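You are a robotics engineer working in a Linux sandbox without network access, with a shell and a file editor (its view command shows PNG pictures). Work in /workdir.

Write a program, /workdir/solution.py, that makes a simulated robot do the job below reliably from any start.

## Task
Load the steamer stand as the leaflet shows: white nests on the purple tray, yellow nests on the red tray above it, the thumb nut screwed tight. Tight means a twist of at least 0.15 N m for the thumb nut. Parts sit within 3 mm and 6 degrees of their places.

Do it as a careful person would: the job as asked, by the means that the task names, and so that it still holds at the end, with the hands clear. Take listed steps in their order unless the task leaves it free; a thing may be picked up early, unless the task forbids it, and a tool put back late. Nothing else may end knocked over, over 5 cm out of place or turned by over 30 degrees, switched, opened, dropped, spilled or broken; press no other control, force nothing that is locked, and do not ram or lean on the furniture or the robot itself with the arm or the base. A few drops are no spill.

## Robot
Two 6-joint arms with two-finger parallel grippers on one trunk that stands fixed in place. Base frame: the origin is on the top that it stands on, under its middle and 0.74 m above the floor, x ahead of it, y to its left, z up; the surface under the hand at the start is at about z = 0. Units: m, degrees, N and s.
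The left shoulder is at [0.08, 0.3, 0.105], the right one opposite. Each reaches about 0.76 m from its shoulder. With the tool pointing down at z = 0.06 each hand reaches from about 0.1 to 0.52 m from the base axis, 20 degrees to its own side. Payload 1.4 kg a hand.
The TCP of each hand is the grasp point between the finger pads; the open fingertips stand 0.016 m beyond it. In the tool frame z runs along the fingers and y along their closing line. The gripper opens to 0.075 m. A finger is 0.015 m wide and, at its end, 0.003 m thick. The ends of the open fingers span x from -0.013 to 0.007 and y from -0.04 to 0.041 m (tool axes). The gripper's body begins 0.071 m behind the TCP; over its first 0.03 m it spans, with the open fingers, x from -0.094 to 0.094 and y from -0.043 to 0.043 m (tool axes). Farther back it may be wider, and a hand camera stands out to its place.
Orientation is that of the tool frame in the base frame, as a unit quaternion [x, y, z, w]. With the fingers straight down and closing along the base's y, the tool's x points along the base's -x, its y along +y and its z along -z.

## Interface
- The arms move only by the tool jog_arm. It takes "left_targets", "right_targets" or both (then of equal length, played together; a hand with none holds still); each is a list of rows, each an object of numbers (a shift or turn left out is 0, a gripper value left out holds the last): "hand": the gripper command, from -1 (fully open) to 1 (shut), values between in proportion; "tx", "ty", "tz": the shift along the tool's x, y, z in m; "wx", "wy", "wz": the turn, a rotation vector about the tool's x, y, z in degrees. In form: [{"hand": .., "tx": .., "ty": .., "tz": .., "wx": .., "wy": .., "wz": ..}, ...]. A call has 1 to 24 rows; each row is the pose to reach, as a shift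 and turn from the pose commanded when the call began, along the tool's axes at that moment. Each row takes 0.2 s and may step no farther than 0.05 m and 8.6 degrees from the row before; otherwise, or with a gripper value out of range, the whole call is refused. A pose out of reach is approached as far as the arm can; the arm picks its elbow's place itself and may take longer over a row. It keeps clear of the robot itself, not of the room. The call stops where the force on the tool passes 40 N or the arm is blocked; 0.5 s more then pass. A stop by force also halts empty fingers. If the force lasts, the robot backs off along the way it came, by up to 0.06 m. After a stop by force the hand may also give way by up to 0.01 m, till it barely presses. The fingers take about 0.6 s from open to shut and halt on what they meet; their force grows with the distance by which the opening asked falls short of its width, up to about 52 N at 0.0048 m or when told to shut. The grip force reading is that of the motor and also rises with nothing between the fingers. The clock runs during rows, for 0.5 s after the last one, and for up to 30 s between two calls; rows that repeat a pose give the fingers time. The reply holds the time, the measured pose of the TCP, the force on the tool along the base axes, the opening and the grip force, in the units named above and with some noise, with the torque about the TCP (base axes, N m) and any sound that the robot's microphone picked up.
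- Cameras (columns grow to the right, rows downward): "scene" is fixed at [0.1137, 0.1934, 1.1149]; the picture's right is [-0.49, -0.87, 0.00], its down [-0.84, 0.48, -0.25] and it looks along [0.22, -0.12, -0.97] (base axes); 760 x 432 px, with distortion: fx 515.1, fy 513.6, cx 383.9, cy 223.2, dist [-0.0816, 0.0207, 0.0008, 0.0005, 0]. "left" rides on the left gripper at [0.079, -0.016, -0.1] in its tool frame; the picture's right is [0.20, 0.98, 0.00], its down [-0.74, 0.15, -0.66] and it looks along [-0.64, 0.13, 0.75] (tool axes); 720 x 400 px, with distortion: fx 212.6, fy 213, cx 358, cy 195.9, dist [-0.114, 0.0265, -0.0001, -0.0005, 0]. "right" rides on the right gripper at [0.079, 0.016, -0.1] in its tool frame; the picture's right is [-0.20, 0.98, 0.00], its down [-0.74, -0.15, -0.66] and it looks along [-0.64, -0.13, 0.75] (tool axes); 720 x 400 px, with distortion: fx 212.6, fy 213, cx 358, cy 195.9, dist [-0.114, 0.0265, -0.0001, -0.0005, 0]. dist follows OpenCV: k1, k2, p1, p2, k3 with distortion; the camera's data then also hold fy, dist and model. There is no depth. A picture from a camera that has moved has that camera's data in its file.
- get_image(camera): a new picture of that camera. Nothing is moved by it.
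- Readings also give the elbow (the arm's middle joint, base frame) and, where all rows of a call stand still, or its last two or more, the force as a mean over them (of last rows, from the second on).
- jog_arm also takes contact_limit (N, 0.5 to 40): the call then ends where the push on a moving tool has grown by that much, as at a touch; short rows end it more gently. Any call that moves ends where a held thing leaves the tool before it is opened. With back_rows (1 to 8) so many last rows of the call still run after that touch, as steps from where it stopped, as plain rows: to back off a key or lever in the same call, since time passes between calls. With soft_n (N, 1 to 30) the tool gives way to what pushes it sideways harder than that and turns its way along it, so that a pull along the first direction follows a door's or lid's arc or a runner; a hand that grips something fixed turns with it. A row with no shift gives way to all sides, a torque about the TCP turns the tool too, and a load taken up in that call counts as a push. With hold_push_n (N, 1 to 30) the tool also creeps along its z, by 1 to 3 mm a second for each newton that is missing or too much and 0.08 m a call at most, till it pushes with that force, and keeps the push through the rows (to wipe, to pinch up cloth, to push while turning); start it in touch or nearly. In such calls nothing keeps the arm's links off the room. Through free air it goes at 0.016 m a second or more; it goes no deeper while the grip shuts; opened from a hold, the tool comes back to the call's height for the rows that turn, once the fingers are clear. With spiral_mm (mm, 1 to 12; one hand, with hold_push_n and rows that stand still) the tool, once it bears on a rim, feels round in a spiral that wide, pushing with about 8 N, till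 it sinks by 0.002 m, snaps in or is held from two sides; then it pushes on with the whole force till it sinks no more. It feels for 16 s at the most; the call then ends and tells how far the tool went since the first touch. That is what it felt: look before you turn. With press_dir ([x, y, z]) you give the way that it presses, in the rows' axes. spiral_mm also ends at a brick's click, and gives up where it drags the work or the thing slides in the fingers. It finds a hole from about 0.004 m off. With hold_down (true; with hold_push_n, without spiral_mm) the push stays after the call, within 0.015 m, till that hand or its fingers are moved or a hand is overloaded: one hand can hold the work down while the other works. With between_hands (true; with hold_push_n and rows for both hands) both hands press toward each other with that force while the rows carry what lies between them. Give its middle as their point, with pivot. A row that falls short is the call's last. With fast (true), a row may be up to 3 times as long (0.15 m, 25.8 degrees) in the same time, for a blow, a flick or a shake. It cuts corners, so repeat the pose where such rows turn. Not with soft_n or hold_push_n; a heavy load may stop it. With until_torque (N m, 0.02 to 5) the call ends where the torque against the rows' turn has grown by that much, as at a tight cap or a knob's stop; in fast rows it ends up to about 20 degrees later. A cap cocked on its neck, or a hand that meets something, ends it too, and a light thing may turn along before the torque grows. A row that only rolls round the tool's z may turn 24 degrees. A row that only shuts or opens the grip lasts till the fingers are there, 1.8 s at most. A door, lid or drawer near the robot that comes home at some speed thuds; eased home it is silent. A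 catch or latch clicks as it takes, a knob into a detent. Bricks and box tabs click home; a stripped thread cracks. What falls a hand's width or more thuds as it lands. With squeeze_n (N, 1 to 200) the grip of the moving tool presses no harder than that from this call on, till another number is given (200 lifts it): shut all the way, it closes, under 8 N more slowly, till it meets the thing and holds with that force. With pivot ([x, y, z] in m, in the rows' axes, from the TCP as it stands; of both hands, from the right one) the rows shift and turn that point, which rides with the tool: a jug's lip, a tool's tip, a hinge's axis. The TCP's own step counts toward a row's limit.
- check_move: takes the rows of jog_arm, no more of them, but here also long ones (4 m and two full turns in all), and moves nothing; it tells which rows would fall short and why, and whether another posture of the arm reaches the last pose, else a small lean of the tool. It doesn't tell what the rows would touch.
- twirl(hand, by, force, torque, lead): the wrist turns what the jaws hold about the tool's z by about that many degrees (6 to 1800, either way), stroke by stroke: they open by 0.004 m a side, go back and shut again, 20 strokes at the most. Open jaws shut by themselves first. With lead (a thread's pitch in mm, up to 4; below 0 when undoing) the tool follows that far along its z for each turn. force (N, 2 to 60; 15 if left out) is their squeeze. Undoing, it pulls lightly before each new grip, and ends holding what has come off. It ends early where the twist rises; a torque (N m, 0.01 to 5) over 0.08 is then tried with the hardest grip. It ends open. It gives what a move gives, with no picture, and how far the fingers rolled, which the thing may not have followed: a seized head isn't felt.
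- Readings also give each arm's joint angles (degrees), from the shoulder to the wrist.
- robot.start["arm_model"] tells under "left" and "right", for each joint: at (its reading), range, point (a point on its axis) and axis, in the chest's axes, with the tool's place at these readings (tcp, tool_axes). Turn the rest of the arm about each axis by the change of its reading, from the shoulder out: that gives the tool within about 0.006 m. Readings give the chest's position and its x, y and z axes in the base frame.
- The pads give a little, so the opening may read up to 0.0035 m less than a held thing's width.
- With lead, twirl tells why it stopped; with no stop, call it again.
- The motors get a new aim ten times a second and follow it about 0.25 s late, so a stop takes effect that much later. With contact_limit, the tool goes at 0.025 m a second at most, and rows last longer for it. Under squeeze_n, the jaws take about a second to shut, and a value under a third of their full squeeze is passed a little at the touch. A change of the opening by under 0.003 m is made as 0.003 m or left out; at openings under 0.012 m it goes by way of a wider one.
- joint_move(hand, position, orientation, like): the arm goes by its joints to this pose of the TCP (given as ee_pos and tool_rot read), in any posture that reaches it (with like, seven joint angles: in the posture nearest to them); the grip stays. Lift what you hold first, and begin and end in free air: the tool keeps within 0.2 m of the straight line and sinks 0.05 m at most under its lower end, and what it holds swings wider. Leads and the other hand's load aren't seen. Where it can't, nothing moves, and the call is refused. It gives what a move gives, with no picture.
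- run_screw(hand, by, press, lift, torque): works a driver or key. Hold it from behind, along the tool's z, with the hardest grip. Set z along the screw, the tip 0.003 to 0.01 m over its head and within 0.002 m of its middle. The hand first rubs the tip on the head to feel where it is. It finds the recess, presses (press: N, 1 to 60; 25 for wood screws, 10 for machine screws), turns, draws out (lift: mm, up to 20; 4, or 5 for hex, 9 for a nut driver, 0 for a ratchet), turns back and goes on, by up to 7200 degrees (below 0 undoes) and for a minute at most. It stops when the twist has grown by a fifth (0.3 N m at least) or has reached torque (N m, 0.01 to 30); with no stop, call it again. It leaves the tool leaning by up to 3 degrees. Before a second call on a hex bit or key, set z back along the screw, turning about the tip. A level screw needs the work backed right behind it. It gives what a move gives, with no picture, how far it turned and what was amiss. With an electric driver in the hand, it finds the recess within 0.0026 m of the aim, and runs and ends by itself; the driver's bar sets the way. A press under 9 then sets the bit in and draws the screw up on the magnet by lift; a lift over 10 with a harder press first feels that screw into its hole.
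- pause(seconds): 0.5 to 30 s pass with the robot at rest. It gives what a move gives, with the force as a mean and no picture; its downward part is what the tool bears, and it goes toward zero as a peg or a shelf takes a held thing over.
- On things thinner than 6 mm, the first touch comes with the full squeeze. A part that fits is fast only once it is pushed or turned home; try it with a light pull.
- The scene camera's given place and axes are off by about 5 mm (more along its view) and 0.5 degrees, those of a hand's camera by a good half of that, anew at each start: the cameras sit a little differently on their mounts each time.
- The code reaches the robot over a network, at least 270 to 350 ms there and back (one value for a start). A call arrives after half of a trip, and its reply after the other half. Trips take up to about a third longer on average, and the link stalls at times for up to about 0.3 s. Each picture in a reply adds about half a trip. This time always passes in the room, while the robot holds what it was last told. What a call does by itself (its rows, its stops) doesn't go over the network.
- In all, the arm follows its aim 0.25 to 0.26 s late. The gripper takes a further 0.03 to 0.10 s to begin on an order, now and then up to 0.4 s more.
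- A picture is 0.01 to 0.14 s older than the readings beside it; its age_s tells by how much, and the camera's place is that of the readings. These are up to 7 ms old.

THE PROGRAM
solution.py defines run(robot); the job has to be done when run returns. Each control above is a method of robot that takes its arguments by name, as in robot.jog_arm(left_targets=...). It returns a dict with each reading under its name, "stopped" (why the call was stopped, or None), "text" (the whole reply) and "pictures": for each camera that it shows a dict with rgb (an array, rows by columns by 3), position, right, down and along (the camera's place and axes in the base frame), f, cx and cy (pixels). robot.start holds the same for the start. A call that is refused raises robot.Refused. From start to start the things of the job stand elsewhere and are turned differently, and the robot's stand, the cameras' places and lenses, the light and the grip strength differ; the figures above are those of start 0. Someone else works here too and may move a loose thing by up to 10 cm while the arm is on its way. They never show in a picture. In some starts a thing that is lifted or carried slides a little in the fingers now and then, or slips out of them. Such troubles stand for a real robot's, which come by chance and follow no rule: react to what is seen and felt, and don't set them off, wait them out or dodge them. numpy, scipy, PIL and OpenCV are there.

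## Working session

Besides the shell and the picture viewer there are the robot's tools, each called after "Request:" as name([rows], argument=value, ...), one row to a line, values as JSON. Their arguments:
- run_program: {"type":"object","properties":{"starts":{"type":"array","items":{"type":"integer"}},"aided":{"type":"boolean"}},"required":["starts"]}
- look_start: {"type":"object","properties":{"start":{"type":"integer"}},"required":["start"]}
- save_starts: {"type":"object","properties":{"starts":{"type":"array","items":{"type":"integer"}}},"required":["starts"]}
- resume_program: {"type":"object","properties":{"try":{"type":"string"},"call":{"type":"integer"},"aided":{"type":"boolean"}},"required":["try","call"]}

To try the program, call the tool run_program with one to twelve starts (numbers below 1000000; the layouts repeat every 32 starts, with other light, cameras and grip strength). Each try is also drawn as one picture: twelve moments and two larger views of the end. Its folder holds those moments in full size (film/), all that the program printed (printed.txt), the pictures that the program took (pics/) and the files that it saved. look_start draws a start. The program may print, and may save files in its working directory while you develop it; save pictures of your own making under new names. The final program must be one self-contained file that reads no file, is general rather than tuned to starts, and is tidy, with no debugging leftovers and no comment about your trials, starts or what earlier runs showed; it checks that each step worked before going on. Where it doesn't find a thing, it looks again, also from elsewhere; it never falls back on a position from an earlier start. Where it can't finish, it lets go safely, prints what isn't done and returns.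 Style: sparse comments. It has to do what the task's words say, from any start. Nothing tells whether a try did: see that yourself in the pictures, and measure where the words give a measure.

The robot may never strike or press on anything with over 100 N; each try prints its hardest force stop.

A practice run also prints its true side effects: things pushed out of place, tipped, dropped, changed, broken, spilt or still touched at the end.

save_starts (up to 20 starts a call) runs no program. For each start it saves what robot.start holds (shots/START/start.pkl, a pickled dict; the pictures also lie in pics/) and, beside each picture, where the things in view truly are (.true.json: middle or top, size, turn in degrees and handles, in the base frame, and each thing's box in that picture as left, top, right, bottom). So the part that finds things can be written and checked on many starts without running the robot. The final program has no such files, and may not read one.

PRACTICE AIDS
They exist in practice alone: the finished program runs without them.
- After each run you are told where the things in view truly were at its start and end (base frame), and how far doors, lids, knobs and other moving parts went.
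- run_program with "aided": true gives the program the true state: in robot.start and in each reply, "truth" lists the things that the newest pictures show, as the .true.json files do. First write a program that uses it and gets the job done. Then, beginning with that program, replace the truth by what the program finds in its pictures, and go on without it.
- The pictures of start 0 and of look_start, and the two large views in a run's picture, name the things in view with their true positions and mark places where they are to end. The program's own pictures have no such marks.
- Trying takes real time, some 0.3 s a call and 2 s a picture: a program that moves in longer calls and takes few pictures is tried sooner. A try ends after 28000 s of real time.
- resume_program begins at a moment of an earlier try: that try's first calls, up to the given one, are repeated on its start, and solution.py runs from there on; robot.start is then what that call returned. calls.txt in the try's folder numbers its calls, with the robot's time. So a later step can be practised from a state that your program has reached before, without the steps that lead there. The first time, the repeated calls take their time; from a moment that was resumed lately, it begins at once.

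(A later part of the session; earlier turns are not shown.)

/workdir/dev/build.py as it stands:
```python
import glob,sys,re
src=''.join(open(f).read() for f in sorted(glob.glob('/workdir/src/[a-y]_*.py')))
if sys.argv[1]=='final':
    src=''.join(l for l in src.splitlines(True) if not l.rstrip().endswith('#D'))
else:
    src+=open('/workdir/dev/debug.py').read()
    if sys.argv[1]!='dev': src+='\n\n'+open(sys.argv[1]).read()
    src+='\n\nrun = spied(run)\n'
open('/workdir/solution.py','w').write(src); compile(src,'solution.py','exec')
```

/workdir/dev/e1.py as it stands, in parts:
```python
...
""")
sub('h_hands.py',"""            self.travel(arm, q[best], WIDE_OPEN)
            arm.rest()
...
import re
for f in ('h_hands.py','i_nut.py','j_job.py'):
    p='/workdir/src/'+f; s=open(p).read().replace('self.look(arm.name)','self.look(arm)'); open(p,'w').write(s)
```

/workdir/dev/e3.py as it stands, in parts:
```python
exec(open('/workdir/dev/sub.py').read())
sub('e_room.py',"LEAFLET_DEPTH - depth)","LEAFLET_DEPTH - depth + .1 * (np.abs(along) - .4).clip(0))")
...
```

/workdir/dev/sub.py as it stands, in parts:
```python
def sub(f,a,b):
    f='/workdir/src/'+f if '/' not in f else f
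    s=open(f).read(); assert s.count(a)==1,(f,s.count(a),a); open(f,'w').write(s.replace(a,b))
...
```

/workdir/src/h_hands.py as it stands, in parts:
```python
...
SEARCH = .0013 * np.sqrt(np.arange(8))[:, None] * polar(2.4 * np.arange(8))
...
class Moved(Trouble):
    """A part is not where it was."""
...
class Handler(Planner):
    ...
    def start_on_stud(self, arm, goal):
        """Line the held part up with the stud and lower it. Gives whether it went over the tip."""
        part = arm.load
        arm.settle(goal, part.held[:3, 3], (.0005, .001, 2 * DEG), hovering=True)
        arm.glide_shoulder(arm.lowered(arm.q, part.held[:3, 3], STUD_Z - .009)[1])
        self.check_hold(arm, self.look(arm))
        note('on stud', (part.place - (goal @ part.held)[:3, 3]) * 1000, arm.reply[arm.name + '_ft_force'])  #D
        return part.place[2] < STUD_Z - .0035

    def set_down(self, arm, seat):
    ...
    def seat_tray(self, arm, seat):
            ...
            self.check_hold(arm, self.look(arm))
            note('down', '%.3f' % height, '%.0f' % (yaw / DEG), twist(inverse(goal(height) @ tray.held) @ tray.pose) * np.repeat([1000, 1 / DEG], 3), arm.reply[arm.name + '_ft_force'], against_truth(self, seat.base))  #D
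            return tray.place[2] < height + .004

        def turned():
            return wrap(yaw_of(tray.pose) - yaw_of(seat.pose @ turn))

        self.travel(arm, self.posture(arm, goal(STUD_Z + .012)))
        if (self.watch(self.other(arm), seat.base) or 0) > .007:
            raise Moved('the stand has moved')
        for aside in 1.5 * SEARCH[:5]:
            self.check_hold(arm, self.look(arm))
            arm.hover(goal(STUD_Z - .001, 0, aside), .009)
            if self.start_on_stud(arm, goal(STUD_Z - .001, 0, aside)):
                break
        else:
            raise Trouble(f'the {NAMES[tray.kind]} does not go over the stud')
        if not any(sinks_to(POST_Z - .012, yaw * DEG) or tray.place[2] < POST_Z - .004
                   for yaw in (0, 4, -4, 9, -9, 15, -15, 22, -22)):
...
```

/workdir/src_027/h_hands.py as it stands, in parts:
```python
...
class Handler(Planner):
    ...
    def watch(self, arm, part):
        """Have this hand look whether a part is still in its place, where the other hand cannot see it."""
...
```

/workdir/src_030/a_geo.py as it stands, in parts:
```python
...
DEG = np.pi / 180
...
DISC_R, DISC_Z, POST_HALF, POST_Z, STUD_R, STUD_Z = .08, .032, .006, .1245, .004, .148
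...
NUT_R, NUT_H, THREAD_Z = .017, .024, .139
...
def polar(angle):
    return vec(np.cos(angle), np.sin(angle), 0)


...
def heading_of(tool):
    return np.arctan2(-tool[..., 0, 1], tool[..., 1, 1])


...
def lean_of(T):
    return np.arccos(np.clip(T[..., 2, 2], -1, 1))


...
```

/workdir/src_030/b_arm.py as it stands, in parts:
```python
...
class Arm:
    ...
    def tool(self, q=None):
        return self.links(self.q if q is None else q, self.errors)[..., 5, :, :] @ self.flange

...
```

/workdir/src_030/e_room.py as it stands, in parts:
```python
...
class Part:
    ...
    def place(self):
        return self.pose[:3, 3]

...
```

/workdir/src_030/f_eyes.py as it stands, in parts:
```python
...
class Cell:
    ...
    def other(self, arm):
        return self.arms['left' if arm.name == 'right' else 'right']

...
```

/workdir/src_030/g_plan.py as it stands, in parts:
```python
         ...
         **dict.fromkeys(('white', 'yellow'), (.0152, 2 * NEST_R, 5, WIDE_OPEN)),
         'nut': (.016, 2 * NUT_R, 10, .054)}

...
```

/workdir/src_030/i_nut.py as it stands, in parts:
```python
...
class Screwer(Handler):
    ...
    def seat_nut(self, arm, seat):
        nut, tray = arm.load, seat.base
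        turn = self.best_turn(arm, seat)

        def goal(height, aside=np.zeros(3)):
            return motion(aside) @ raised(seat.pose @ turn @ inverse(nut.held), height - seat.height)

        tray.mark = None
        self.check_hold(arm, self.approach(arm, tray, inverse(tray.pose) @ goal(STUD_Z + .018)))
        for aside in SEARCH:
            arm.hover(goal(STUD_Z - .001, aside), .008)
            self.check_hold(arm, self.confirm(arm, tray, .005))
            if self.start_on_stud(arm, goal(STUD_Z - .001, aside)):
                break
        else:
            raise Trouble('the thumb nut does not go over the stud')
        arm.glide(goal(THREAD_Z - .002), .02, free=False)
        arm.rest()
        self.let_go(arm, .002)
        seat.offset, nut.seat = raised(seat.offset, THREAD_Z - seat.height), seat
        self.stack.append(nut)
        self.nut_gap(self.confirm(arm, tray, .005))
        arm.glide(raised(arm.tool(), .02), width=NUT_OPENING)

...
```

```bash
cd /workdir && grep -n -B14 -A3 "TROUBLE the stand has moved" runs/030_start258/notes.txt runs/030_start287/notes.txt | cut -d/ -f3- | cut -c10-210; grep -h "measured.*stand" runs/030_start258/notes.txt | cut -c1-160;  echo; grep -h "measured.*stand" runs/030_start287/notes.txt | cut -c1-160
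```

```text
-197- 350.2 #155 match left purple 195 227 [-2.01  1.28  0.7 ] [0.09 0.14 0.11] True
-198- 350.2 #155 measured left purple off 2.4 from 0.17 mark 1 TRUE [0.336, 0.234, 0.025] err [-19.67   9.77   0.15] yaw 1/3 tilt 0
-199- 352.6 #157 match left purple 190 240 [-1.66  0.06  0.55] [ 0.15  0.07 -0.08] True
-200- 352.6 #157 measured left purple off 1.7 from 0.16 mark 1 TRUE [0.336, 0.234, 0.025] err [-19.76   9.73   0.2 ] yaw 1/3 tilt 0
-201- 355.0 #159 match left purple 185 253 [-1.06  0.24  0.92] [ 0.09 -0.04 -0.  ] True
-202- 355.0 #159 measured left purple off 1.1 from 0.15 mark 1 TRUE [0.336, 0.234, 0.025] err [-19.81   9.7    0.23] yaw 1/3 tilt 0
-203- 355.0 #159    settle [-0.26  0.17 -0.46 -0.01 -0.08  0.03]
-204- 358.6 #160 gripped purple width 25.9 28.1
-205- 360.8 #162 hold purple [200] 251 [-0.78 -0.02  0.79] [ 0.01  0.01 -0.14]
-206- 360.8 #162    held TRUE [0.335, 0.234, 0.061] err [-19.45   9.85   0.54] yaw 1/3 tilt 0 lean 0.3 pad [ 1.16 -0.11 41.8 ]
-207- 360.8 #162 travel left 75 gap 17.5
-208- 365.9 #163 travel right 128 gap 44.1
-209- 377.1 #167 match right stand 53 78 [ 1.65 -7.33  1.06] [-1.29 -0.37 -0.  ] True
-210- 377.1 #167 measured right stand off 7.5 from 0.32 mark 4 TRUE [0.179, -0.017, 0.074] err [-8.33  0.31  0.22] yaw -54/-0 tilt 0
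:211: 377.1 #167 TROUBLE the stand has moved ['    ~~~~~~~~~~^^', '    self.seat_tray(arm, seat)', '  File "solution.py", line 1809, in seat_tray']
-212- 377.1 #168 hold purple [163] 202 [-0.25 -0.13  0.11] [-0.06  0.04 -0.1 ]
-213- 377.1 #168    held TRUE [0.179, -0.015, 0.182] err [-10.24   5.9    1.49] yaw -51/-49 tilt 1 lean 0.5 pad [ 1.38 -0.02 41.7 ]
-214- 377.1 #168 travel right 128 gap 44.0

-227- 389.2 #174 measured left purple off 0.9 from 0.18 mark 0 TRUE [0.215, 0.465, 0.025] err [-9.21 -1.    0.3 ] yaw -12/78 tilt 0
-228- 391.6 #176 match left purple 183 260 [ 0.06 -0.53  0.52] [0.06 0.03 0.01] True
-229- 391.6 #176 measured left purple off 0.5 from 0.16 mark 0 TRUE [0.215, 0.465, 0.025] err [-9.22 -0.98  0.33] yaw -12/78 tilt 0
-230- 394.2 #178 match left purple 169 267 [ 0.05 -0.78  0.34] [0.   0.06 0.12] True
-231- 394.2 #178 measured left purple off 0.8 from 0.15 mark 0 TRUE [0.215, 0.465, 0.025] err [-9.19 -0.99  0.34] yaw -12/78 tilt 0
-232- 394.2 #178    settle [1.18 0.53 0.52 0.03 0.01 0.07]
-233- 396.5 #179    settle [ 0.46  0.26  0.75 -0.    0.07  0.03]
-234- 399.6 #180 gripped purple width 26.1 31.8
-235- 401.9 #182 hold purple [166] 257 [-1.12 -0.35 -0.  ] [0.03 0.08 0.04]
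-236- 401.9 #182    held TRUE [0.215, 0.465, 0.06] err [-8.39 -1.08  0.56] yaw -12/78 tilt 1 lean 0.5 pad [ 0.8   0.14 41.19]
-237- 401.9 #182 travel left 73 gap 12.1
-238- 415.1 #184 travel right 155 gap 44.4
-239- 426.2 #188 match right stand 56 85 [ 2.7  -6.68  2.69] [-0.63  0.06 -0.  ] True
-240- 426.2 #188 measured right stand off 7.2 from 0.30 mark 6 TRUE [0.285, 0.183, 0.074] err [-7.66 -5.38  0.32] yaw 94/-1 tilt 0
:241: 426.2 #188 TROUBLE the stand has moved ['    ~~~~~~~~~~^^', '    self.seat_tray(arm, seat)', '  File "solution.py", line 1809, in seat_tray']
-242- 426.2 #189 hold purple [173] 235 [-0.17 -0.17 -0.02] [-0.26  0.1  -0.05]
-243- 426.2 #189    held TRUE [0.285, 0.183, 0.184] err [-8.84 -1.59  1.24] yaw -179/-89 tilt 0 lean 0.4 pad [ 0.91  0.15 41.19]
-244- 426.2 #189 travel right 155 gap 43.9
 100.2 #47 measured right stand off 26.0 from 0.38 mark 2 TRUE [0.179, -0.017, 0.074] err [ 0.51  3.61 -0.01] yaw -54/0 tilt 0
 100.2 #47 measured left stand off 22.7 from 0.48 mark 2 TRUE [0.179, -0.017, 0.074] err [-6.83  5.78 -0.  ] yaw -54/0 tilt 0
 161.9 #72 measured left stand off 3.1 from 0.28 mark 2 TRUE [0.179, -0.017, 0.074] err [-11.76   6.48  -0.22] yaw -54/0 tilt 0
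 220.7 #97 measured right stand off 1.6 from 0.29 mark 2 TRUE [0.179, -0.017, 0.074] err [-11.21   5.96  -0.27] yaw -54/0 tilt 0
 332.8 #145 measured left stand off 3.3 from 0.24 mark 3 TRUE [0.179, -0.017, 0.074] err [-10.88   5.44  -0.43] yaw -54/0 tilt 0
 337.9 #148 measured left stand off 2.6 from 0.24 mark 3 TRUE [0.179, -0.017, 0.074] err [-10.04   6.41  -0.1 ] yaw -54/0 tilt 0
 342.9 #151 measured left stand off 2.1 from 0.25 mark 3 TRUE [0.179, -0.017, 0.074] err [-9.72  6.42  0.14] yaw -54/-0 tilt 0
 377.1 #167 measured right stand off 7.5 from 0.32 mark 4 TRUE [0.179, -0.017, 0.074] err [-8.33  0.31  0.22] yaw -54/-0 tilt 0
 507.9 #224 measured left stand off 3.9 from 0.24 mark 6 TRUE [0.179, -0.017, 0.074] err [-12.03   5.53  -0.35] yaw -54/0 tilt 0
 512.8 #227 measured left stand off 2.5 from 0.24 mark 6 TRUE [0.179, -0.017, 0.074] err [-10.53   4.7   -0.83] yaw -54/0 tilt 0
 517.9 #230 measured left stand off 1.1 from 0.24 mark 6 TRUE [0.179, -0.017, 0.074] err [-10.51   4.55  -0.93] yaw -54/0 tilt 0
 553.6 #246 measured right stand off 4.6 from 0.31 mark 6 TRUE [0.179, -0.017, 0.074] err [-10.42   4.77  -1.06] yaw -54/0 tilt 0

 101.8 #47 measured left stand off 15.2 from 0.37 mark 2 TRUE [0.285, 0.183, 0.074] err [-7.99  0.94 -0.01] yaw 94/0 tilt 0
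 101.8 #47 measured left stand off 0.9 from 0.40 mark 2 TRUE [0.285, 0.183, 0.074] err [-8.31  0.9  -0.01] yaw 94/-0 tilt 0
 101.8 #47 measured left stand off 3.0 from 0.46 mark 2 TRUE [0.285, 0.183, 0.074] err [-8.86  1.57 -0.1 ] yaw 94/-0 tilt 0
 101.8 #47 measured left stand off 0.4 from 0.54 mark 2 TRUE [0.285, 0.183, 0.074] err [-8.97  1.65 -0.12] yaw 94/-0 tilt 0
 167.7 #72 measured left stand off 1.0 from 0.28 mark 2 TRUE [0.285, 0.183, 0.074] err [-9.26  1.   -0.18] yaw 94/-0 tilt 0
 220.5 #96 measured right stand off 1.7 from 0.32 mark 2 TRUE [0.285, 0.183, 0.074] err [-9.92 -0.45 -0.26] yaw 94/-0 tilt 0
 313.8 #139 measured left stand off 0.8 from 0.37 mark 2 TRUE [0.285, 0.183, 0.074] err [-9.73 -0.42 -0.34] yaw 94/-0 tilt 0
 313.8 #139 measured left stand off 1.0 from 0.40 mark 2 TRUE [0.285, 0.183, 0.074] err [-9.8  -0.43 -0.34] yaw 94/-0 tilt 0
 313.8 #139 measured left stand off 1.2 from 0.46 mark 2 TRUE [0.285, 0.183, 0.074] err [-9.86 -0.35 -0.33] yaw 94/-0 tilt 0
 313.8 #139 measured left stand off 0.5 from 0.55 mark 2 TRUE [0.285, 0.183, 0.074] err [-9.88 -0.34 -0.34] yaw 94/-1 tilt 0
 368.5 #163 measured left stand off 2.4 from 0.25 mark 5 TRUE [0.285, 0.183, 0.074] err [-10.08   1.4    0.07] yaw 94/-1 tilt 0
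 372.9 #166 measured left stand off 1.6 from 0.25 mark 5 TRUE [0.285, 0.183, 0.074] err [-10.05   0.43  -0.08] yaw 94/-1 tilt 0
 377.5 #169 measured left stand off 1.6 from 0.25 mark 5 TRUE [0.285, 0.183, 0.074] err [-10.07  -0.84  -0.38] yaw 94/-1 tilt 0
 426.2 #188 measured right stand off 7.2 from 0.30 mark 6 TRUE [0.285, 0.183, 0.074] err [-7.66 -5.38  0.32] yaw 94/-1 tilt 0
 545.4 #242 measured left stand off 4.9 from 0.37 mark 6 TRUE [0.285, 0.183, 0.074] err [-9.39 -1.33 -0.07] yaw 94/-1 tilt 0
 545.4 #242 measured left stand off 0.9 from 0.40 mark 6 TRUE [0.285, 0.183, 0.074] err [-9.61 -1.17 -0.1 ] yaw 94/-1 tilt 0
 545.4 #242 measured left stand off 2.2 from 0.46 mark 6 TRUE [0.285, 0.183, 0.074] err [-9.7  -0.91 -0.2 ] yaw 94/-1 tilt 0
 545.4 #242 measured left stand off 2.1 from 0.54 mark 6 TRUE [0.285, 0.183, 0.074] err [-9.78 -0.83 -0.21] yaw 94/-1 tilt 0
 564.9 #247 measured left stand off 1.6 from 0.26 mark 8 TRUE [0.285, 0.183, 0.074] err [-9.51  0.8  -0.16] yaw 94/-1 tilt 0
 569.4 #250 measured left stand off 1.3 from 0.25 mark 8 TRUE [0.285, 0.183, 0.074] err [-9.01  0.78 -0.16] yaw 94/-1 tilt 0
 575.2 #253 measured left stand off 1.7 from 0.23 mark 8 TRUE [0.285, 0.183, 0.074] err [-9.35 -0.47 -0.47] yaw 94/-1 tilt 0
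 615.5 #270 measured right stand off 2.0 from 0.30 mark 8 TRUE [0.285, 0.183, 0.074] err [-9.32 -0.61 -0.65] yaw 94/-1 tilt 0
```

```bash
cd /workdir && head -3 dev/b5.py && python dev/b5.py 030 2>&1 | head -30; python dev/b5.py 029 | head -20;  python dev/b5.py 027 | head -20
```

```text
import pickle,glob,sys,numpy as np,re
# jumps of things that the robot did not hold
for d in sorted(sum((glob.glob('/workdir/runs/%s_*'%r) for r in sys.argv[1:]),[])):
030_start226 [] [('#425', 'yellow', '78')]
030_start263 [] [('#214', 'white', '93')]
030_start266 ['red l #73-74 t173 64mm'] []
030_start281 ['steamer stand #55-56 t132 70mm'] []
030_start287 [] [('#344', 'white', '82')]
029_start226 ['red l #52-53 t129 53mm'] []
029_start240 [] [('#397', 'yellow', '98')]
029_start241 [] [('#212', 'white', '94')]
029_start246 ['purple l #171-172 t373 9mm'] [('#270', 'white', '54')]
029_start253 [] [('#285', 'white', '71')]
029_start254 [] [('#271', 'white', '69')]
027_start199 [] [('#210', 'white', '58')]
027_start200 [] [('#227', 'white', '56')]
027_start201 ['red l #69-70 t166 89mm'] []
```

```bash
cd /workdir && python - <<'E'
exec(open('dev/sub.py').read())
sub('h_hands.py',"""        if (self.watch(self.other(arm), seat.base) or 0) > .007:
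            raise Moved('the stand has moved')
""","""        mark = seat.base.mark
        if (self.watch(self.other(arm), seat.base) or 0) > .015:
            raise Moved('the stand has moved')
        seat.base.mark = mark
""")
sub('h_hands.py',"""        return part.place[2] < STUD_Z - .0035
""","""        return part.place[2] < STUD_Z - .0035 and lean_of(part.pose) < 9 * DEG
""")
sub('g_plan.py',"'nut': (.016, 2 * NUT_R, 10, .054)","'nut': (.016, 2 * NUT_R, 25, .054)")
sub('i_nut.py',"""        for aside in SEARCH:
""","""        # From the hand's camera, the held nut looks about a millimetre nearer than it is.
        for aside in SEARCH - .0011 * polar(heading_of(arm.tool())):
""")
E
grep -n "mark" src/h_hands.py
```

```text
121:        arm.load, arm.hold, part.mark, part.stray, part.last_seen = part, inverse(arm.lens()) @ held, None, False, -np.inf
184:        tray.mark = None
247:        stand.mark = None
284:        mark = seat.base.mark
287:        seat.base.mark = mark
307:        seat.offset, tray.seat, seat.base.mark = seat.offset @ turn @ upright(np.zeros(3), yaw), seat, None
```

```bash
cd /workdir && python dev/build.py dev
```

```text
(no output)
```

Request:
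run_program(starts=[309,341,290,315,307,313,317,291,288,293,299,302], aided=true)

```text
start 309: the program ran to its end; ended at 1371 s after 631 calls; force stops 0; side effects: none; picture: runs/031_start309/film.png
truly, at the start (base frame, m): steamer stand middle [0.21, -0.198, 0.074], turned 84.0 degrees; purple lined steaming tray middle [0.201, 0.067, 0.025], turned -121.0 degrees; white noodle nest middle [0.377, -0.152, 0.009], turned -21.0 degrees; white noodle nest middle [0.455, -0.037, 0.009], turned -23.0 degrees; white noodle nest middle [0.415, 0.047, 0.009], turned 170.0 degrees; white noodle nest middle [0.427, 0.175, 0.009], turned 131.0 degrees; red lined steaming tray middle [0.181, -0.496, 0.025], turned 164.0 degrees; yellow noodle nest middle [0.469, -0.176, 0.009], turned 168.0 degrees; yellow noodle nest middle [0.414, -0.401, 0.009], turned -7.0 degrees; yellow noodle nest middle [0.414, -0.261, 0.009], turned 175.0 degrees; thumb nut middle [0.322, -0.326, 0.012], turned -20.0 degrees; plunger peg middle [0.325, 0.335, 0.053], turned 90.0 degrees; plunger cap middle [0.325, 0.26, 0.011], turned 90.0 degrees; pale plunger bar middle [0.435, 0.39, 0.008], turned -91.0 degrees; knurled collar middle [0.325, 0.425, 0.007], turned 90.0 degrees; stiff dough ball middle [0.215, 0.295, 0.023], turned 90.0 degrees
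truly, at the end (base frame, m): steamer stand middle [0.21, -0.198, 0.074], turned 84.0 degrees; purple lined steaming tray middle [0.211, -0.199, 0.057], turned -95.0 degrees; white noodle nest middle [0.27, -0.204, 0.047], turned -14.0 degrees; white noodle nest middle [0.206, -0.257, 0.047], turned 64.0 degrees; white noodle nest middle [0.154, -0.195, 0.047], turned 130.0 degrees; white noodle nest middle [0.215, -0.14, 0.047], turned 63.0 degrees; red lined steaming tray middle [0.211, -0.198, 0.107], turned -95.0 degrees; yellow noodle nest middle [0.27, -0.204, 0.097], turned -174.0 degrees; yellow noodle nest middle [0.217, -0.141, 0.097], turned 41.0 degrees; yellow noodle nest middle [0.154, -0.193, 0.097], turned 162.0 degrees; yellow noodle nest middle [0.206, -0.255, 0.097], turned 115.0 degrees; thumb nut middle [0.21, -0.198, 0.144], turned -54.0 degrees; stiff dough ball middle [0.215, 0.415, 0.023], turned 90.0 degrees; stiff dough ball middle [0.215, 0.355, 0.023], turned 90.0 degrees; stiff dough ball middle [0.215, 0.295, 0.023], turned 90.0 degrees; knurled collar middle [0.325, 0.425, 0.007], turned 90.0 degrees
The stand is loaded and the thumb nut is tight.

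start 341: the program ran to its end; ended at 1336 s after 620 calls; force stops 0; side effects: none; picture: runs/031_start341/film.png
truly, at the start (base frame, m): steamer stand middle [0.21, -0.198, 0.074], turned 84.0 degrees; purple lined steaming tray middle [0.201, 0.067, 0.025], turned -121.0 degrees; white noodle nest middle [0.377, -0.152, 0.009], turned -21.0 degrees; white noodle nest middle [0.455, -0.037, 0.009], turned -23.0 degrees; white noodle nest middle [0.415, 0.047, 0.009], turned 170.0 degrees; white noodle nest middle [0.427, 0.175, 0.009], turned 131.0 degrees; red lined steaming tray middle [0.181, -0.496, 0.025], turned 164.0 degrees; yellow noodle nest middle [0.469, -0.176, 0.009], turned 168.0 degrees; yellow noodle nest middle [0.414, -0.401, 0.009], turned -7.0 degrees; yellow noodle nest middle [0.414, -0.261, 0.009], turned 175.0 degrees; yellow noodle nest middle [0.597, -0.466, 0.009], turned 54.0 degrees; thumb nut middle [0.322, -0.326, 0.012], turned -20.0 degrees; plunger peg middle [0.325, 0.335, 0.053], turned 90.0 degrees; plunger cap middle [0.325, 0.26, 0.011], turned 90.0 degrees; pale plunger bar middle [0.435, 0.39, 0.008], turned -91.0 degrees; knurled collar middle [0.325, 0.425, 0.007], turned 90.0 degrees
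truly, at the end (base frame, m): steamer stand middle [0.21, -0.198, 0.074], turned 84.0 degrees; purple lined steaming tray middle [0.211, -0.199, 0.057], turned -97.0 degrees; white noodle nest middle [0.268, -0.205, 0.047], turned -15.0 degrees; white noodle nest middle [0.203, -0.255, 0.047], turned 68.0 degrees; white noodle nest middle [0.154, -0.192, 0.047], turned 133.0 degrees; white noodle nest middle [0.217, -0.141, 0.047], turned 61.0 degrees; red lined steaming tray middle [0.21, -0.198, 0.107], turned -96.0 degrees; yellow noodle nest middle [0.269, -0.203, 0.097], turned -176.0 degrees; yellow noodle nest middle [0.217, -0.14, 0.097], turned 40.0 degrees; yellow noodle nest middle [0.205, -0.254, 0.097], turned -157.0 degrees; yellow noodle nest middle [0.154, -0.192, 0.097], turned 64.0 degrees; thumb nut middle [0.21, -0.198, 0.144], turned -45.0 degrees; stiff dough ball middle [0.215, 0.415, 0.023], turned 90.0 degrees; six-sided die ring middle [0.22, 0.72, 0.018], turned -90.0 degrees; stiff dough ball middle [0.215, 0.355, 0.023], turned 90.0 degrees; stiff dough ball middle [0.215, 0.295, 0.023], turned 90.0 degrees
The stand is loaded and the thumb nut is tight.

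start 290: the program ran to its end; ended at 1431 s after 652 calls; force stops 0; side effects: none; picture: runs/031_start290/film.png
truly, at the start (base frame, m): steamer stand middle [0.179, -0.017, 0.074], turned -54.0 degrees; purple lined steaming tray middle [0.336, 0.234, 0.025], turned 1.0 degrees; white noodle nest middle [0.499, -0.033, 0.009], turned 83.0 degrees; white noodle nest middle [0.352, 0.03, 0.009], turned -54.0 degrees; white noodle nest middle [0.638, 0.26, 0.009], turned 45.0 degrees; white noodle nest middle [0.49, 0.075, 0.009], turned 114.0 degrees; red lined steaming tray middle [0.236, -0.343, 0.025], turned -173.0 degrees; yellow noodle nest middle [0.457, -0.207, 0.009], turned -28.0 degrees; yellow noodle nest middle [0.41, -0.117, 0.009], turned 8.0 degrees; yellow noodle nest middle [0.49, -0.311, 0.009], turned -166.0 degrees; yellow noodle nest middle [0.426, -0.501, 0.009], turned 138.0 degrees; thumb nut middle [0.215, -0.187, 0.012], turned -77.0 degrees; plunger cap middle [0.375, 0.41, 0.011], turned 90.0 degrees; plunger peg middle [0.375, 0.485, 0.053], turned 90.0 degrees; stiff dough ball middle [0.265, 0.445, 0.023], turned 90.0 degrees; stiff dough ball middle [0.265, 0.505, 0.023], turned 90.0 degrees
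truly, at the end (base frame, m): purple lined steaming tray middle [0.178, -0.017, 0.057], turned -54.0 degrees; red lined steaming tray middle [0.179, -0.017, 0.107], turned -54.0 degrees; yellow noodle nest middle [0.132, -0.05, 0.097], turned -1.0 degrees; yellow noodle nest middle [0.144, 0.03, 0.097], turned 84.0 degrees; yellow noodle nest middle [0.211, -0.065, 0.097], turned -64.0 degrees; yellow noodle nest middle [0.225, 0.017, 0.097], turned -126.0 degrees; thumb nut middle [0.179, -0.017, 0.144], turned -122.0 degrees; stiff dough ball middle [0.265, 0.565, 0.023], turned 90.0 degrees; stiff dough ball middle [0.265, 0.505, 0.023], turned 90.0 degrees; stiff dough ball middle [0.265, 0.445, 0.023], turned 90.0 degrees; plunger peg middle [0.375, 0.485, 0.053], turned 90.0 degrees; knurled collar middle [0.375, 0.575, 0.007], turned 90.0 degrees; plunger cap middle [0.375, 0.41, 0.011], turned 90.0 degrees
The stand is loaded and the thumb nut is tight.

start 315: the program ran to its end; ended at 1369 s after 633 calls; force stops 0; side effects: none; picture: runs/031_start315/film.png
truly, at the start (base frame, m): steamer stand middle [0.268, 0.004, 0.074], turned -100.0 degrees; purple lined steaming tray middle [0.25, 0.238, 0.025], turned -71.0 degrees; white noodle nest middle [0.41, 0.001, 0.009], turned 83.0 degrees; white noodle nest middle [0.442, 0.096, 0.009], turned 136.0 degrees; white noodle nest middle [0.431, 0.208, 0.009], turned 162.0 degrees; white noodle nest middle [0.563, 0.257, 0.009], turned 157.0 degrees; red lined steaming tray middle [0.258, -0.37, 0.025], turned 158.0 degrees; yellow noodle nest middle [0.357, -0.172, 0.009], turned 79.0 degrees; yellow noodle nest middle [0.45, -0.184, 0.009], turned 136.0 degrees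; yellow noodle nest middle [0.492, -0.292, 0.009], turned 16.0 degrees; yellow noodle nest middle [0.614, -0.381, 0.009], turned -8.0 degrees; thumb nut middle [0.234, -0.139, 0.012], turned -82.0 degrees; plunger cap middle [0.325, 0.41, 0.011], turned 90.0 degrees; plunger peg middle [0.325, 0.485, 0.053], turned 90.0 degrees; stiff dough ball middle [0.215, 0.445, 0.023], turned 90.0 degrees; pale plunger bar middle [0.435, 0.54, 0.008], turned -91.0 degrees
truly, at the end (base frame, m): steamer stand middle [0.268, 0.004, 0.074], turned -100.0 degrees; purple lined steaming tray middle [0.268, 0.004, 0.057], turned -99.0 degrees; white noodle nest middle [0.259, -0.053, 0.047], turned 4.0 degrees; white noodle nest middle [0.277, 0.062, 0.047], turned -72.0 degrees; white noodle nest middle [0.325, -0.004, 0.047], turned 99.0 degrees; white noodle nest middle [0.21, 0.013, 0.047], turned -161.0 degrees; red lined steaming tray middle [0.268, 0.004, 0.107], turned -98.0 degrees; yellow noodle nest middle [0.325, -0.004, 0.097], turned 81.0 degrees; yellow noodle nest middle [0.276, 0.06, 0.097], turned -159.0 degrees; yellow noodle nest middle [0.259, -0.053, 0.097], turned 153.0 degrees; yellow noodle nest middle [0.211, 0.012, 0.097], turned 34.0 degrees; thumb nut middle [0.268, 0.004, 0.144], turned -131.0 degrees; stiff dough ball middle [0.215, 0.565, 0.023], turned 90.0 degrees; stiff dough ball middle [0.215, 0.505, 0.023], turned 90.0 degrees; plunger peg middle [0.325, 0.485, 0.053], turned 90.0 degrees; knurled collar middle [0.325, 0.575, 0.007], turned 90.0 degrees
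The stand is loaded and the thumb nut is tight.

start 307: the program ran to its end; ended at 1481 s after 692 calls; force stops 0; side effects: none; picture: runs/031_start307/film.png
truly, at the start (base frame, m): steamer stand middle [0.325, 0.059, 0.074], turned -88.0 degrees; purple lined steaming tray middle [0.27, 0.287, 0.025], turned 65.0 degrees; white noodle nest middle [0.478, 0.197, 0.009], turned -107.0 degrees; white noodle nest middle [0.633, 0.369, 0.009], turned -103.0 degrees; white noodle nest middle [0.504, 0.31, 0.009], turned 160.0 degrees; white noodle nest middle [0.494, 0.423, 0.009], turned 48.0 degrees; red lined steaming tray middle [0.307, -0.268, 0.025], turned 73.0 degrees; yellow noodle nest middle [0.467, 0.094, 0.009], turned -130.0 degrees; yellow noodle nest middle [0.494, -0.034, 0.009], turned 151.0 degrees; yellow noodle nest middle [0.497, -0.13, 0.009], turned 157.0 degrees; yellow noodle nest middle [0.608, -0.241, 0.009], turned 116.0 degrees; thumb nut middle [0.227, -0.073, 0.012], turned 57.0 degrees; plunger cap middle [0.375, 0.51, 0.011], turned 90.0 degrees; stiff dough ball middle [0.265, 0.545, 0.023], turned 90.0 degrees; plunger peg middle [0.375, 0.585, 0.053], turned 90.0 degrees; stiff dough ball middle [0.265, 0.605, 0.023], turned 90.0 degrees
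truly, at the end (base frame, m): purple lined steaming tray middle [0.325, 0.059, 0.057], turned 4.0 degrees; white noodle nest middle [0.267, 0.054, 0.047], turned -143.0 degrees; white noodle nest middle [0.33, 0.002, 0.047], turned -27.0 degrees; red lined steaming tray middle [0.325, 0.059, 0.107], turned 93.0 degrees; yellow noodle nest middle [0.321, 0.118, 0.097], turned -129.0 degrees; yellow noodle nest middle [0.328, 0.003, 0.097], turned 173.0 degrees; yellow noodle nest middle [0.384, 0.063, 0.097], turned -170.0 degrees; yellow noodle nest middle [0.268, 0.056, 0.097], turned 80.0 degrees; thumb nut middle [0.325, 0.059, 0.144], turned 37.0 degrees; stiff dough ball middle [0.265, 0.545, 0.023], turned 90.0 degrees; stiff dough ball middle [0.265, 0.605, 0.023], turned 90.0 degrees; stiff dough ball middle [0.265, 0.665, 0.023], turned 90.0 degrees; plunger peg middle [0.375, 0.585, 0.053], turned 90.0 degrees; plunger cap middle [0.375, 0.51, 0.011], turned 90.0 degrees; knurled collar middle [0.375, 0.675, 0.007], turned 90.0 degrees
no way to bring the white nest to its place
The stand is loaded and the thumb nut is tight.

start 313: the program ran to its end; ended at 1264 s after 592 calls; force stops 0; side effects: none; picture: runs/031_start313/film.png
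truly, at the start (base frame, m): steamer stand middle [0.342, 0.169, 0.074], turned -87.0 degrees; purple lined steaming tray middle [0.287, 0.43, 0.025], turned -6.0 degrees; white noodle nest middle [0.495, 0.165, 0.009], turned -169.0 degrees; white noodle nest middle [0.144, 0.14, 0.009], turned 75.0 degrees; white noodle nest middle [0.465, 0.382, 0.009], turned 42.0 degrees; white noodle nest middle [0.445, 0.524, 0.009], turned 14.0 degrees; red lined steaming tray middle [0.278, -0.14, 0.025], turned -101.0 degrees; yellow noodle nest middle [0.503, 0.287, 0.009], turned 168.0 degrees; yellow noodle nest middle [0.503, 0.034, 0.009], turned 128.0 degrees; yellow noodle nest middle [0.541, -0.082, 0.009], turned -165.0 degrees; yellow noodle nest middle [0.577, -0.195, 0.009], turned 112.0 degrees; thumb nut middle [0.173, 0.057, 0.012], turned 132.0 degrees; steamer leaflet middle [0.666, 0.219, 0.133], turned -92.0 degrees; plunger cap middle [0.375, 0.61, 0.011], turned 90.0 degrees; stiff dough ball middle [0.265, 0.645, 0.023], turned 90.0 degrees; plunger peg middle [0.375, 0.685, 0.053], turned 90.0 degrees
truly, at the end (base frame, m): purple lined steaming tray middle [0.343, 0.169, 0.057], turned -86.0 degrees; red lined steaming tray middle [0.343, 0.169, 0.107], turned -87.0 degrees; yellow noodle nest middle [0.34, 0.227, 0.097], turned 147.0 degrees; yellow noodle nest middle [0.401, 0.171, 0.097], turned 147.0 degrees; yellow noodle nest middle [0.285, 0.165, 0.097], turned -145.0 degrees; yellow noodle nest middle [0.345, 0.11, 0.097], turned 156.0 degrees; thumb nut middle [0.343, 0.169, 0.144], turned 150.0 degrees; stiff dough ball middle [0.265, 0.645, 0.023], turned 90.0 degrees; stiff dough ball middle [0.265, 0.705, 0.023], turned 90.0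 degrees; stiff dough ball middle [0.265, 0.765, 0.023], turned 90.0 degrees; plunger peg middle [0.375, 0.685, 0.053], turned 90.0 degrees; plunger cap middle [0.375, 0.61, 0.011], turned 90.0 degrees
The stand is loaded and the thumb nut is tight.

start 317: the program ran to its end; ended at 1972 s after 884 calls; force stops 0; side effects: none; picture: runs/031_start317/film.png
truly, at the start (base frame, m): steamer stand middle [0.349, 0.07, 0.074], turned -91.0 degrees; purple lined steaming tray middle [0.321, 0.284, 0.025], turned -6.0 degrees; white noodle nest middle [0.487, 0.078, 0.009], turned -93.0 degrees; white noodle nest middle [0.189, 0.066, 0.009], turned 161.0 degrees; white noodle nest middle [0.505, 0.188, 0.009], turned 76.0 degrees; white noodle nest middle [0.531, 0.338, 0.009], turned 126.0 degrees; red lined steaming tray middle [0.325, -0.186, 0.025], turned -93.0 degrees; yellow noodle nest middle [0.485, -0.031, 0.009], turned 90.0 degrees; yellow noodle nest middle [0.495, -0.118, 0.009], turned 130.0 degrees; yellow noodle nest middle [0.514, -0.225, 0.009], turned 172.0 degrees; yellow noodle nest middle [0.407, -0.413, 0.009], turned -129.0 degrees; thumb nut middle [0.104, -0.004, 0.012], turned 106.0 degrees; plunger cap middle [0.375, 0.46, 0.011], turned 90.0 degrees; plunger peg middle [0.375, 0.535, 0.053], turned 90.0 degrees; stiff dough ball middle [0.265, 0.495, 0.023], turned 90.0 degrees; stiff dough ball middle [0.265, 0.555, 0.023], turned 90.0 degrees
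truly, at the end (base frame, m): purple lined steaming tray middle [0.349, 0.069, 0.057], turned -90.0 degrees; red lined steaming tray middle [0.349, 0.07, 0.107], turned -92.0 degrees; yellow noodle nest middle [0.406, 0.068, 0.097], turned -36.0 degrees; yellow noodle nest middle [0.351, 0.127, 0.097], turned -178.0 degrees; yellow noodle nest middle [0.291, 0.071, 0.097], turned 158.0 degrees; yellow noodle nest middle [0.347, 0.011, 0.097], turned -50.0 degrees; thumb nut middle [0.349, 0.07, 0.144], turned -34.0 degrees; stiff dough ball middle [0.265, 0.555, 0.023], turned 90.0 degrees; stiff dough ball middle [0.265, 0.495, 0.023], turned 90.0 degrees; stiff dough ball middle [0.265, 0.615, 0.023], turned 90.0 degrees; plunger peg middle [0.375, 0.535, 0.053], turned 90.0 degrees; knurled collar middle [0.375, 0.625, 0.007], turned 90.0 degrees; plunger cap middle [0.375, 0.46, 0.011], turned 90.0 degrees
the right arm stopped: stopped in row 6 (right hand): the held thing left the tool; the commanded pose is now the measured one
the red tray has slipped out of the hand
the left arm stopped: stopped in row 7 (left hand): the held thing left the tool; the commanded pose is now the measured one
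the red tray has slipped out of the hand
the right arm stopped: stopped in row 5 (right hand): the held thing left the tool; the commanded pose is now the measured one
the red tray has slipped out of the hand
the right arm stopped: stopped in row 11 (right hand): the held thing left the tool; the commanded pose is now the measured one
the yellow nest has slipped out of the hand
The stand is loaded and the thumb nut is tight.

start 291: the program ran to its end; ended at 1787 s after 820 calls; force stops 0; side effects: none; picture: runs/031_start291/film.png
truly, at the start (base frame, m): steamer stand middle [0.345, 0.07, 0.074], turned -90.0 degrees; purple lined steaming tray middle [0.251, 0.308, 0.025], turned -27.0 degrees; white noodle nest middle [0.483, 0.11, 0.009], turned 53.0 degrees; white noodle nest middle [0.459, 0.221, 0.009], turned 120.0 degrees; white noodle nest middle [0.465, 0.353, 0.009], turned 58.0 degrees; white noodle nest middle [0.584, 0.4, 0.009], turned 173.0 degrees; red lined steaming tray middle [0.24, -0.141, 0.025], turned -173.0 degrees; yellow noodle nest middle [0.506, 0.017, 0.009], turned 91.0 degrees; yellow noodle nest middle [0.474, -0.115, 0.009], turned 114.0 degrees; yellow noodle nest middle [0.606, -0.196, 0.009], turned -67.0 degrees; yellow noodle nest middle [0.421, -0.214, 0.009], turned 101.0 degrees; thumb nut middle [0.215, 0.052, 0.012], turned 29.0 degrees; plunger cap middle [0.375, 0.51, 0.011], turned 90.0 degrees; stiff dough ball middle [0.265, 0.545, 0.023], turned 90.0 degrees; plunger peg middle [0.375, 0.585, 0.053], turned 90.0 degrees; steamer leaflet middle [0.674, 0.107, 0.133], turned -92.0 degrees
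truly, at the end (base frame, m): purple lined steaming tray middle [0.345, 0.07, 0.057], turned -90.0 degrees; red lined steaming tray middle [0.345, 0.07, 0.107], turned -179.0 degrees; yellow noodle nest middle [0.404, 0.07, 0.097], turned 83.0 degrees; yellow noodle nest middle [0.345, 0.011, 0.097], turned 161.0 degrees; yellow noodle nest middle [0.345, 0.127, 0.097], turned -7.0 degrees; yellow noodle nest middle [0.287, 0.069, 0.097], turned 112.0 degrees; thumb nut middle [0.345, 0.07, 0.144], turned 10.0 degrees; stiff dough ball middle [0.265, 0.545, 0.023], turned 90.0 degrees; stiff dough ball middle [0.265, 0.605, 0.023], turned 90.0 degrees; stiff dough ball middle [0.265, 0.665, 0.023], turned 90.0 degrees; plunger peg middle [0.375, 0.585, 0.053], turned 90.0 degrees; plunger cap middle [0.375, 0.51, 0.011], turned 90.0 degrees; knurled collar middle [0.375, 0.675, 0.007], turned 90.0 degrees
something has moved while the arms were calibrated
The stand is loaded and the thumb nut is tight.

start 288: the program ran to its end; ended at 1307 s after 603 calls; force stops 0; side effects: none; picture: runs/031_start288/film.png
truly, at the start (base frame, m): steamer stand middle [0.321, 0.129, 0.074], turned -85.0 degrees; purple lined steaming tray middle [0.339, 0.401, 0.025], turned -82.0 degrees; white noodle nest middle [0.138, 0.166, 0.009], turned -73.0 degrees; white noodle nest middle [0.494, 0.116, 0.009], turned -37.0 degrees; white noodle nest middle [0.524, 0.337, 0.009], turned 63.0 degrees; white noodle nest middle [0.613, 0.425, 0.009], turned 100.0 degrees; red lined steaming tray middle [0.266, -0.128, 0.025], turned 50.0 degrees; yellow noodle nest middle [0.46, -0.027, 0.009], turned -132.0 degrees; yellow noodle nest middle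 [0.506, -0.279, 0.009], turned -162.0 degrees; yellow noodle nest middle [0.472, -0.192, 0.009], turned -67.0 degrees; yellow noodle nest middle [0.609, -0.218, 0.009], turned -69.0 degrees; thumb nut middle [0.183, 0.264, 0.012], turned -162.0 degrees; plunger cap middle [0.375, 0.56, 0.011], turned 90.0 degrees; steamer leaflet middle [0.678, 0.122, 0.133], turned -89.0 degrees; stiff dough ball middle [0.265, 0.595, 0.023], turned 90.0 degrees; plunger peg middle [0.375, 0.635, 0.053], turned 90.0 degrees
truly, at the end (base frame, m): purple lined steaming tray middle [0.321, 0.128, 0.057], turned -172.0 degrees; red lined steaming tray middle [0.321, 0.128, 0.107], turned 96.0 degrees; yellow noodle nest middle [0.38, 0.134, 0.097], turned -100.0 degrees; yellow noodle nest middle [0.263, 0.121, 0.097], turned -151.0 degrees; yellow noodle nest middle [0.328, 0.071, 0.097], turned -11.0 degrees; yellow noodle nest middle [0.316, 0.186, 0.097], turned -8.0 degrees; thumb nut middle [0.321, 0.129, 0.144], turned 122.0 degrees; stiff dough ball middle [0.265, 0.595, 0.023], turned 90.0 degrees; stiff dough ball middle [0.265, 0.655, 0.023], turned 90.0 degrees; stiff dough ball middle [0.265, 0.715, 0.023], turned 90.0 degrees; plunger peg middle [0.375, 0.635, 0.053], turned 90.0 degrees; plunger cap middle [0.375, 0.56, 0.011], turned 90.0 degrees
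The stand is loaded and the thumb nut is tight.

start 293: the program ran to its end; ended at 1329 s after 633 calls; force stops 0; side effects: none; picture: runs/031_start293/film.png
truly, at the start (base frame, m): steamer stand middle [0.34, -0.251, 0.074], turned -81.0 degrees; purple lined steaming tray middle [0.229, -0.017, 0.025], turned -99.0 degrees; white noodle nest middle [0.485, -0.203, 0.009], turned 89.0 degrees; white noodle nest middle [0.409, -0.035, 0.009], turned 53.0 degrees; white noodle nest middle [0.506, -0.014, 0.009], turned 118.0 degrees; white noodle nest middle [0.444, 0.095, 0.009], turned 144.0 degrees; red lined steaming tray middle [0.171, -0.526, 0.025], turned 118.0 degrees; yellow noodle nest middle [0.504, -0.317, 0.009], turned 91.0 degrees; yellow noodle nest middle [0.425, -0.441, 0.009], turned 90.0 degrees; yellow noodle nest middle [0.56, -0.552, 0.009], turned 138.0 degrees; yellow noodle nest middle [0.464, -0.607, 0.009], turned -43.0 degrees; thumb nut middle [0.17, -0.273, 0.012], turned 117.0 degrees; plunger peg middle [0.375, 0.285, 0.053], turned 90.0 degrees; plunger cap middle [0.375, 0.21, 0.011], turned 90.0 degrees; knurled collar middle [0.375, 0.375, 0.007], turned 90.0 degrees; pale plunger bar middle [0.485, 0.34, 0.008], turned -91.0 degrees
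truly, at the end (base frame, m): steamer stand middle [0.34, -0.251, 0.074], turned -81.0 degrees; purple lined steaming tray middle [0.341, -0.251, 0.057], turned -172.0 degrees; white noodle nest middle [0.398, -0.243, 0.047], turned 84.0 degrees; white noodle nest middle [0.35, -0.308, 0.047], turned -23.0 degrees; white noodle nest middle [0.332, -0.194, 0.047], turned 79.0 degrees; white noodle nest middle [0.284, -0.259, 0.047], turned 95.0 degrees; red lined steaming tray middle [0.341, -0.251, 0.107], turned -172.0 degrees; yellow noodle nest middle [0.349, -0.31, 0.097], turned 2.0 degrees; yellow noodle nest middle [0.285, -0.26, 0.097], turned 120.0 degrees; yellow noodle nest middle [0.399, -0.243, 0.097], turned 163.0 degrees; yellow noodle nest middle [0.332, -0.193, 0.097], turned 68.0 degrees; thumb nut middle [0.34, -0.251, 0.144], turned 143.0 degrees; six-sided die ring middle [0.27, 0.67, 0.018], turned -90.0 degrees; stiff dough ball middle [0.265, 0.365, 0.023], turned 90.0 degrees; stiff dough ball middle [0.265, 0.305, 0.023], turned 90.0 degrees
The stand is loaded and the thumb nut is tight.

start 299: the program ran to its end; ended at 1323 s after 606 calls; force stops 0; side effects: none; picture: runs/031_start299/film.png
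truly, at the start (base frame, m): steamer stand middle [0.303, 0.063, 0.074], turned -2.0 degrees; purple lined steaming tray middle [0.275, 0.327, 0.025], turned -31.0 degrees; white noodle nest middle [0.442, 0.105, 0.009], turned 153.0 degrees; white noodle nest middle [0.483, 0.202, 0.009], turned 134.0 degrees; white noodle nest middle [0.533, 0.317, 0.009], turned -178.0 degrees; white noodle nest middle [0.616, 0.473, 0.009], turned -80.0 degrees; red lined steaming tray middle [0.268, -0.223, 0.025], turned -91.0 degrees; yellow noodle nest middle [0.121, 0.035, 0.009], turned -31.0 degrees; yellow noodle nest middle [0.488, -0.065, 0.009], turned 119.0 degrees; yellow noodle nest middle [0.452, -0.213, 0.009], turned 80.0 degrees; yellow noodle nest middle [0.401, -0.405, 0.009], turned -168.0 degrees; thumb nut middle [0.519, 0.035, 0.012], turned -125.0 degrees; plunger cap middle [0.375, 0.51, 0.011], turned 90.0 degrees; stiff dough ball middle [0.265, 0.545, 0.023], turned 90.0 degrees; plunger peg middle [0.375, 0.585, 0.053], turned 90.0 degrees; stiff dough ball middle [0.265, 0.605, 0.023], turned 90.0 degrees
truly, at the end (base frame, m): purple lined steaming tray middle [0.303, 0.064, 0.057], turned -93.0 degrees; white noodle nest middle [0.301, 0.005, 0.047], turned 103.0 degrees; red lined steaming tray middle [0.303, 0.064, 0.107], turned -92.0 degrees; yellow noodle nest middle [0.305, 0.121, 0.097], turned -57.0 degrees; yellow noodle nest middle [0.361, 0.062, 0.097], turned 139.0 degrees; yellow noodle nest middle [0.246, 0.065, 0.097], turned 99.0 degrees; yellow noodle nest middle [0.302, 0.006, 0.097], turned -80.0 degrees; thumb nut middle [0.303, 0.063, 0.144], turned -144.0 degrees; stiff dough ball middle [0.265, 0.545, 0.023],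 turned 90.0 degrees; stiff dough ball middle [0.265, 0.605, 0.023], turned 90.0 degrees; stiff dough ball middle [0.265, 0.665, 0.023], turned 90.0 degrees; plunger peg middle [0.375, 0.585, 0.053], turned 90.0 degrees; plunger cap middle [0.375, 0.51, 0.011], turned 90.0 degrees; knurled collar middle [0.375, 0.675, 0.007], turned 90.0 degrees
The stand is loaded and the thumb nut is tight.

start 302: the program ran to its end; ended at 1342 s after 624 calls; force stops 0; side effects: none; picture: runs/031_start302/film.png
truly, at the start (base frame, m): steamer stand middle [0.365, -0.232, 0.074], turned -91.0 degrees; purple lined steaming tray middle [0.21, 0.034, 0.025], turned 133.0 degrees; white noodle nest middle [0.495, -0.18, 0.009], turned 90.0 degrees; white noodle nest middle [0.496, -0.081, 0.009], turned 131.0 degrees; white noodle nest middle [0.416, 0.088, 0.009], turned 35.0 degrees; white noodle nest middle [0.596, 0.119, 0.009], turned -166.0 degrees; red lined steaming tray middle [0.228, -0.504, 0.025], turned 19.0 degrees; yellow noodle nest middle [0.507, -0.279, 0.009], turned -20.0 degrees; yellow noodle nest middle [0.629, -0.586, 0.009], turned -131.0 degrees; yellow noodle nest middle [0.467, -0.418, 0.009], turned 92.0 degrees; yellow noodle nest middle [0.432, -0.575, 0.009], turned 91.0 degrees; thumb nut middle [0.225, -0.287, 0.012], turned -121.0 degrees; plunger peg middle [0.375, 0.285, 0.053], turned 90.0 degrees; plunger cap middle [0.375, 0.21, 0.011], turned 90.0 degrees; knurled collar middle [0.375, 0.375, 0.007], turned 90.0 degrees; pale plunger bar middle [0.485, 0.34, 0.008], turned -91.0 degrees
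truly, at the end (base frame, m): steamer stand middle [0.365, -0.232, 0.074], turned -91.0 degrees; purple lined steaming tray middle [0.365, -0.232, 0.057], turned 90.0 degrees; white noodle nest middle [0.364, -0.29, 0.047], turned 34.0 degrees; white noodle nest middle [0.422, -0.232, 0.047], turned 115.0 degrees; white noodle nest middle [0.306, -0.231, 0.047], turned -20.0 degrees; white noodle nest middle [0.365, -0.173, 0.047], turned 150.0 degrees; red lined steaming tray middle [0.365, -0.231, 0.107], turned 87.0 degrees; yellow noodle nest middle [0.368, -0.172, 0.097], turned 112.0 degrees; yellow noodle nest middle [0.363, -0.289, 0.097], turned -54.0 degrees; yellow noodle nest middle [0.308, -0.23, 0.097], turned 108.0 degrees; yellow noodle nest middle [0.424, -0.233, 0.097], turned 147.0 degrees; thumb nut middle [0.365, -0.232, 0.144], turned -177.0 degrees; six-sided die ring middle [0.27, 0.67, 0.018], turned -90.0 degrees; stiff dough ball middle [0.265, 0.365, 0.023], turned 90.0 degrees; stiff dough ball middle [0.265, 0.305, 0.023], turned 90.0 degrees
The stand is loaded and the thumb nut is tight.
```

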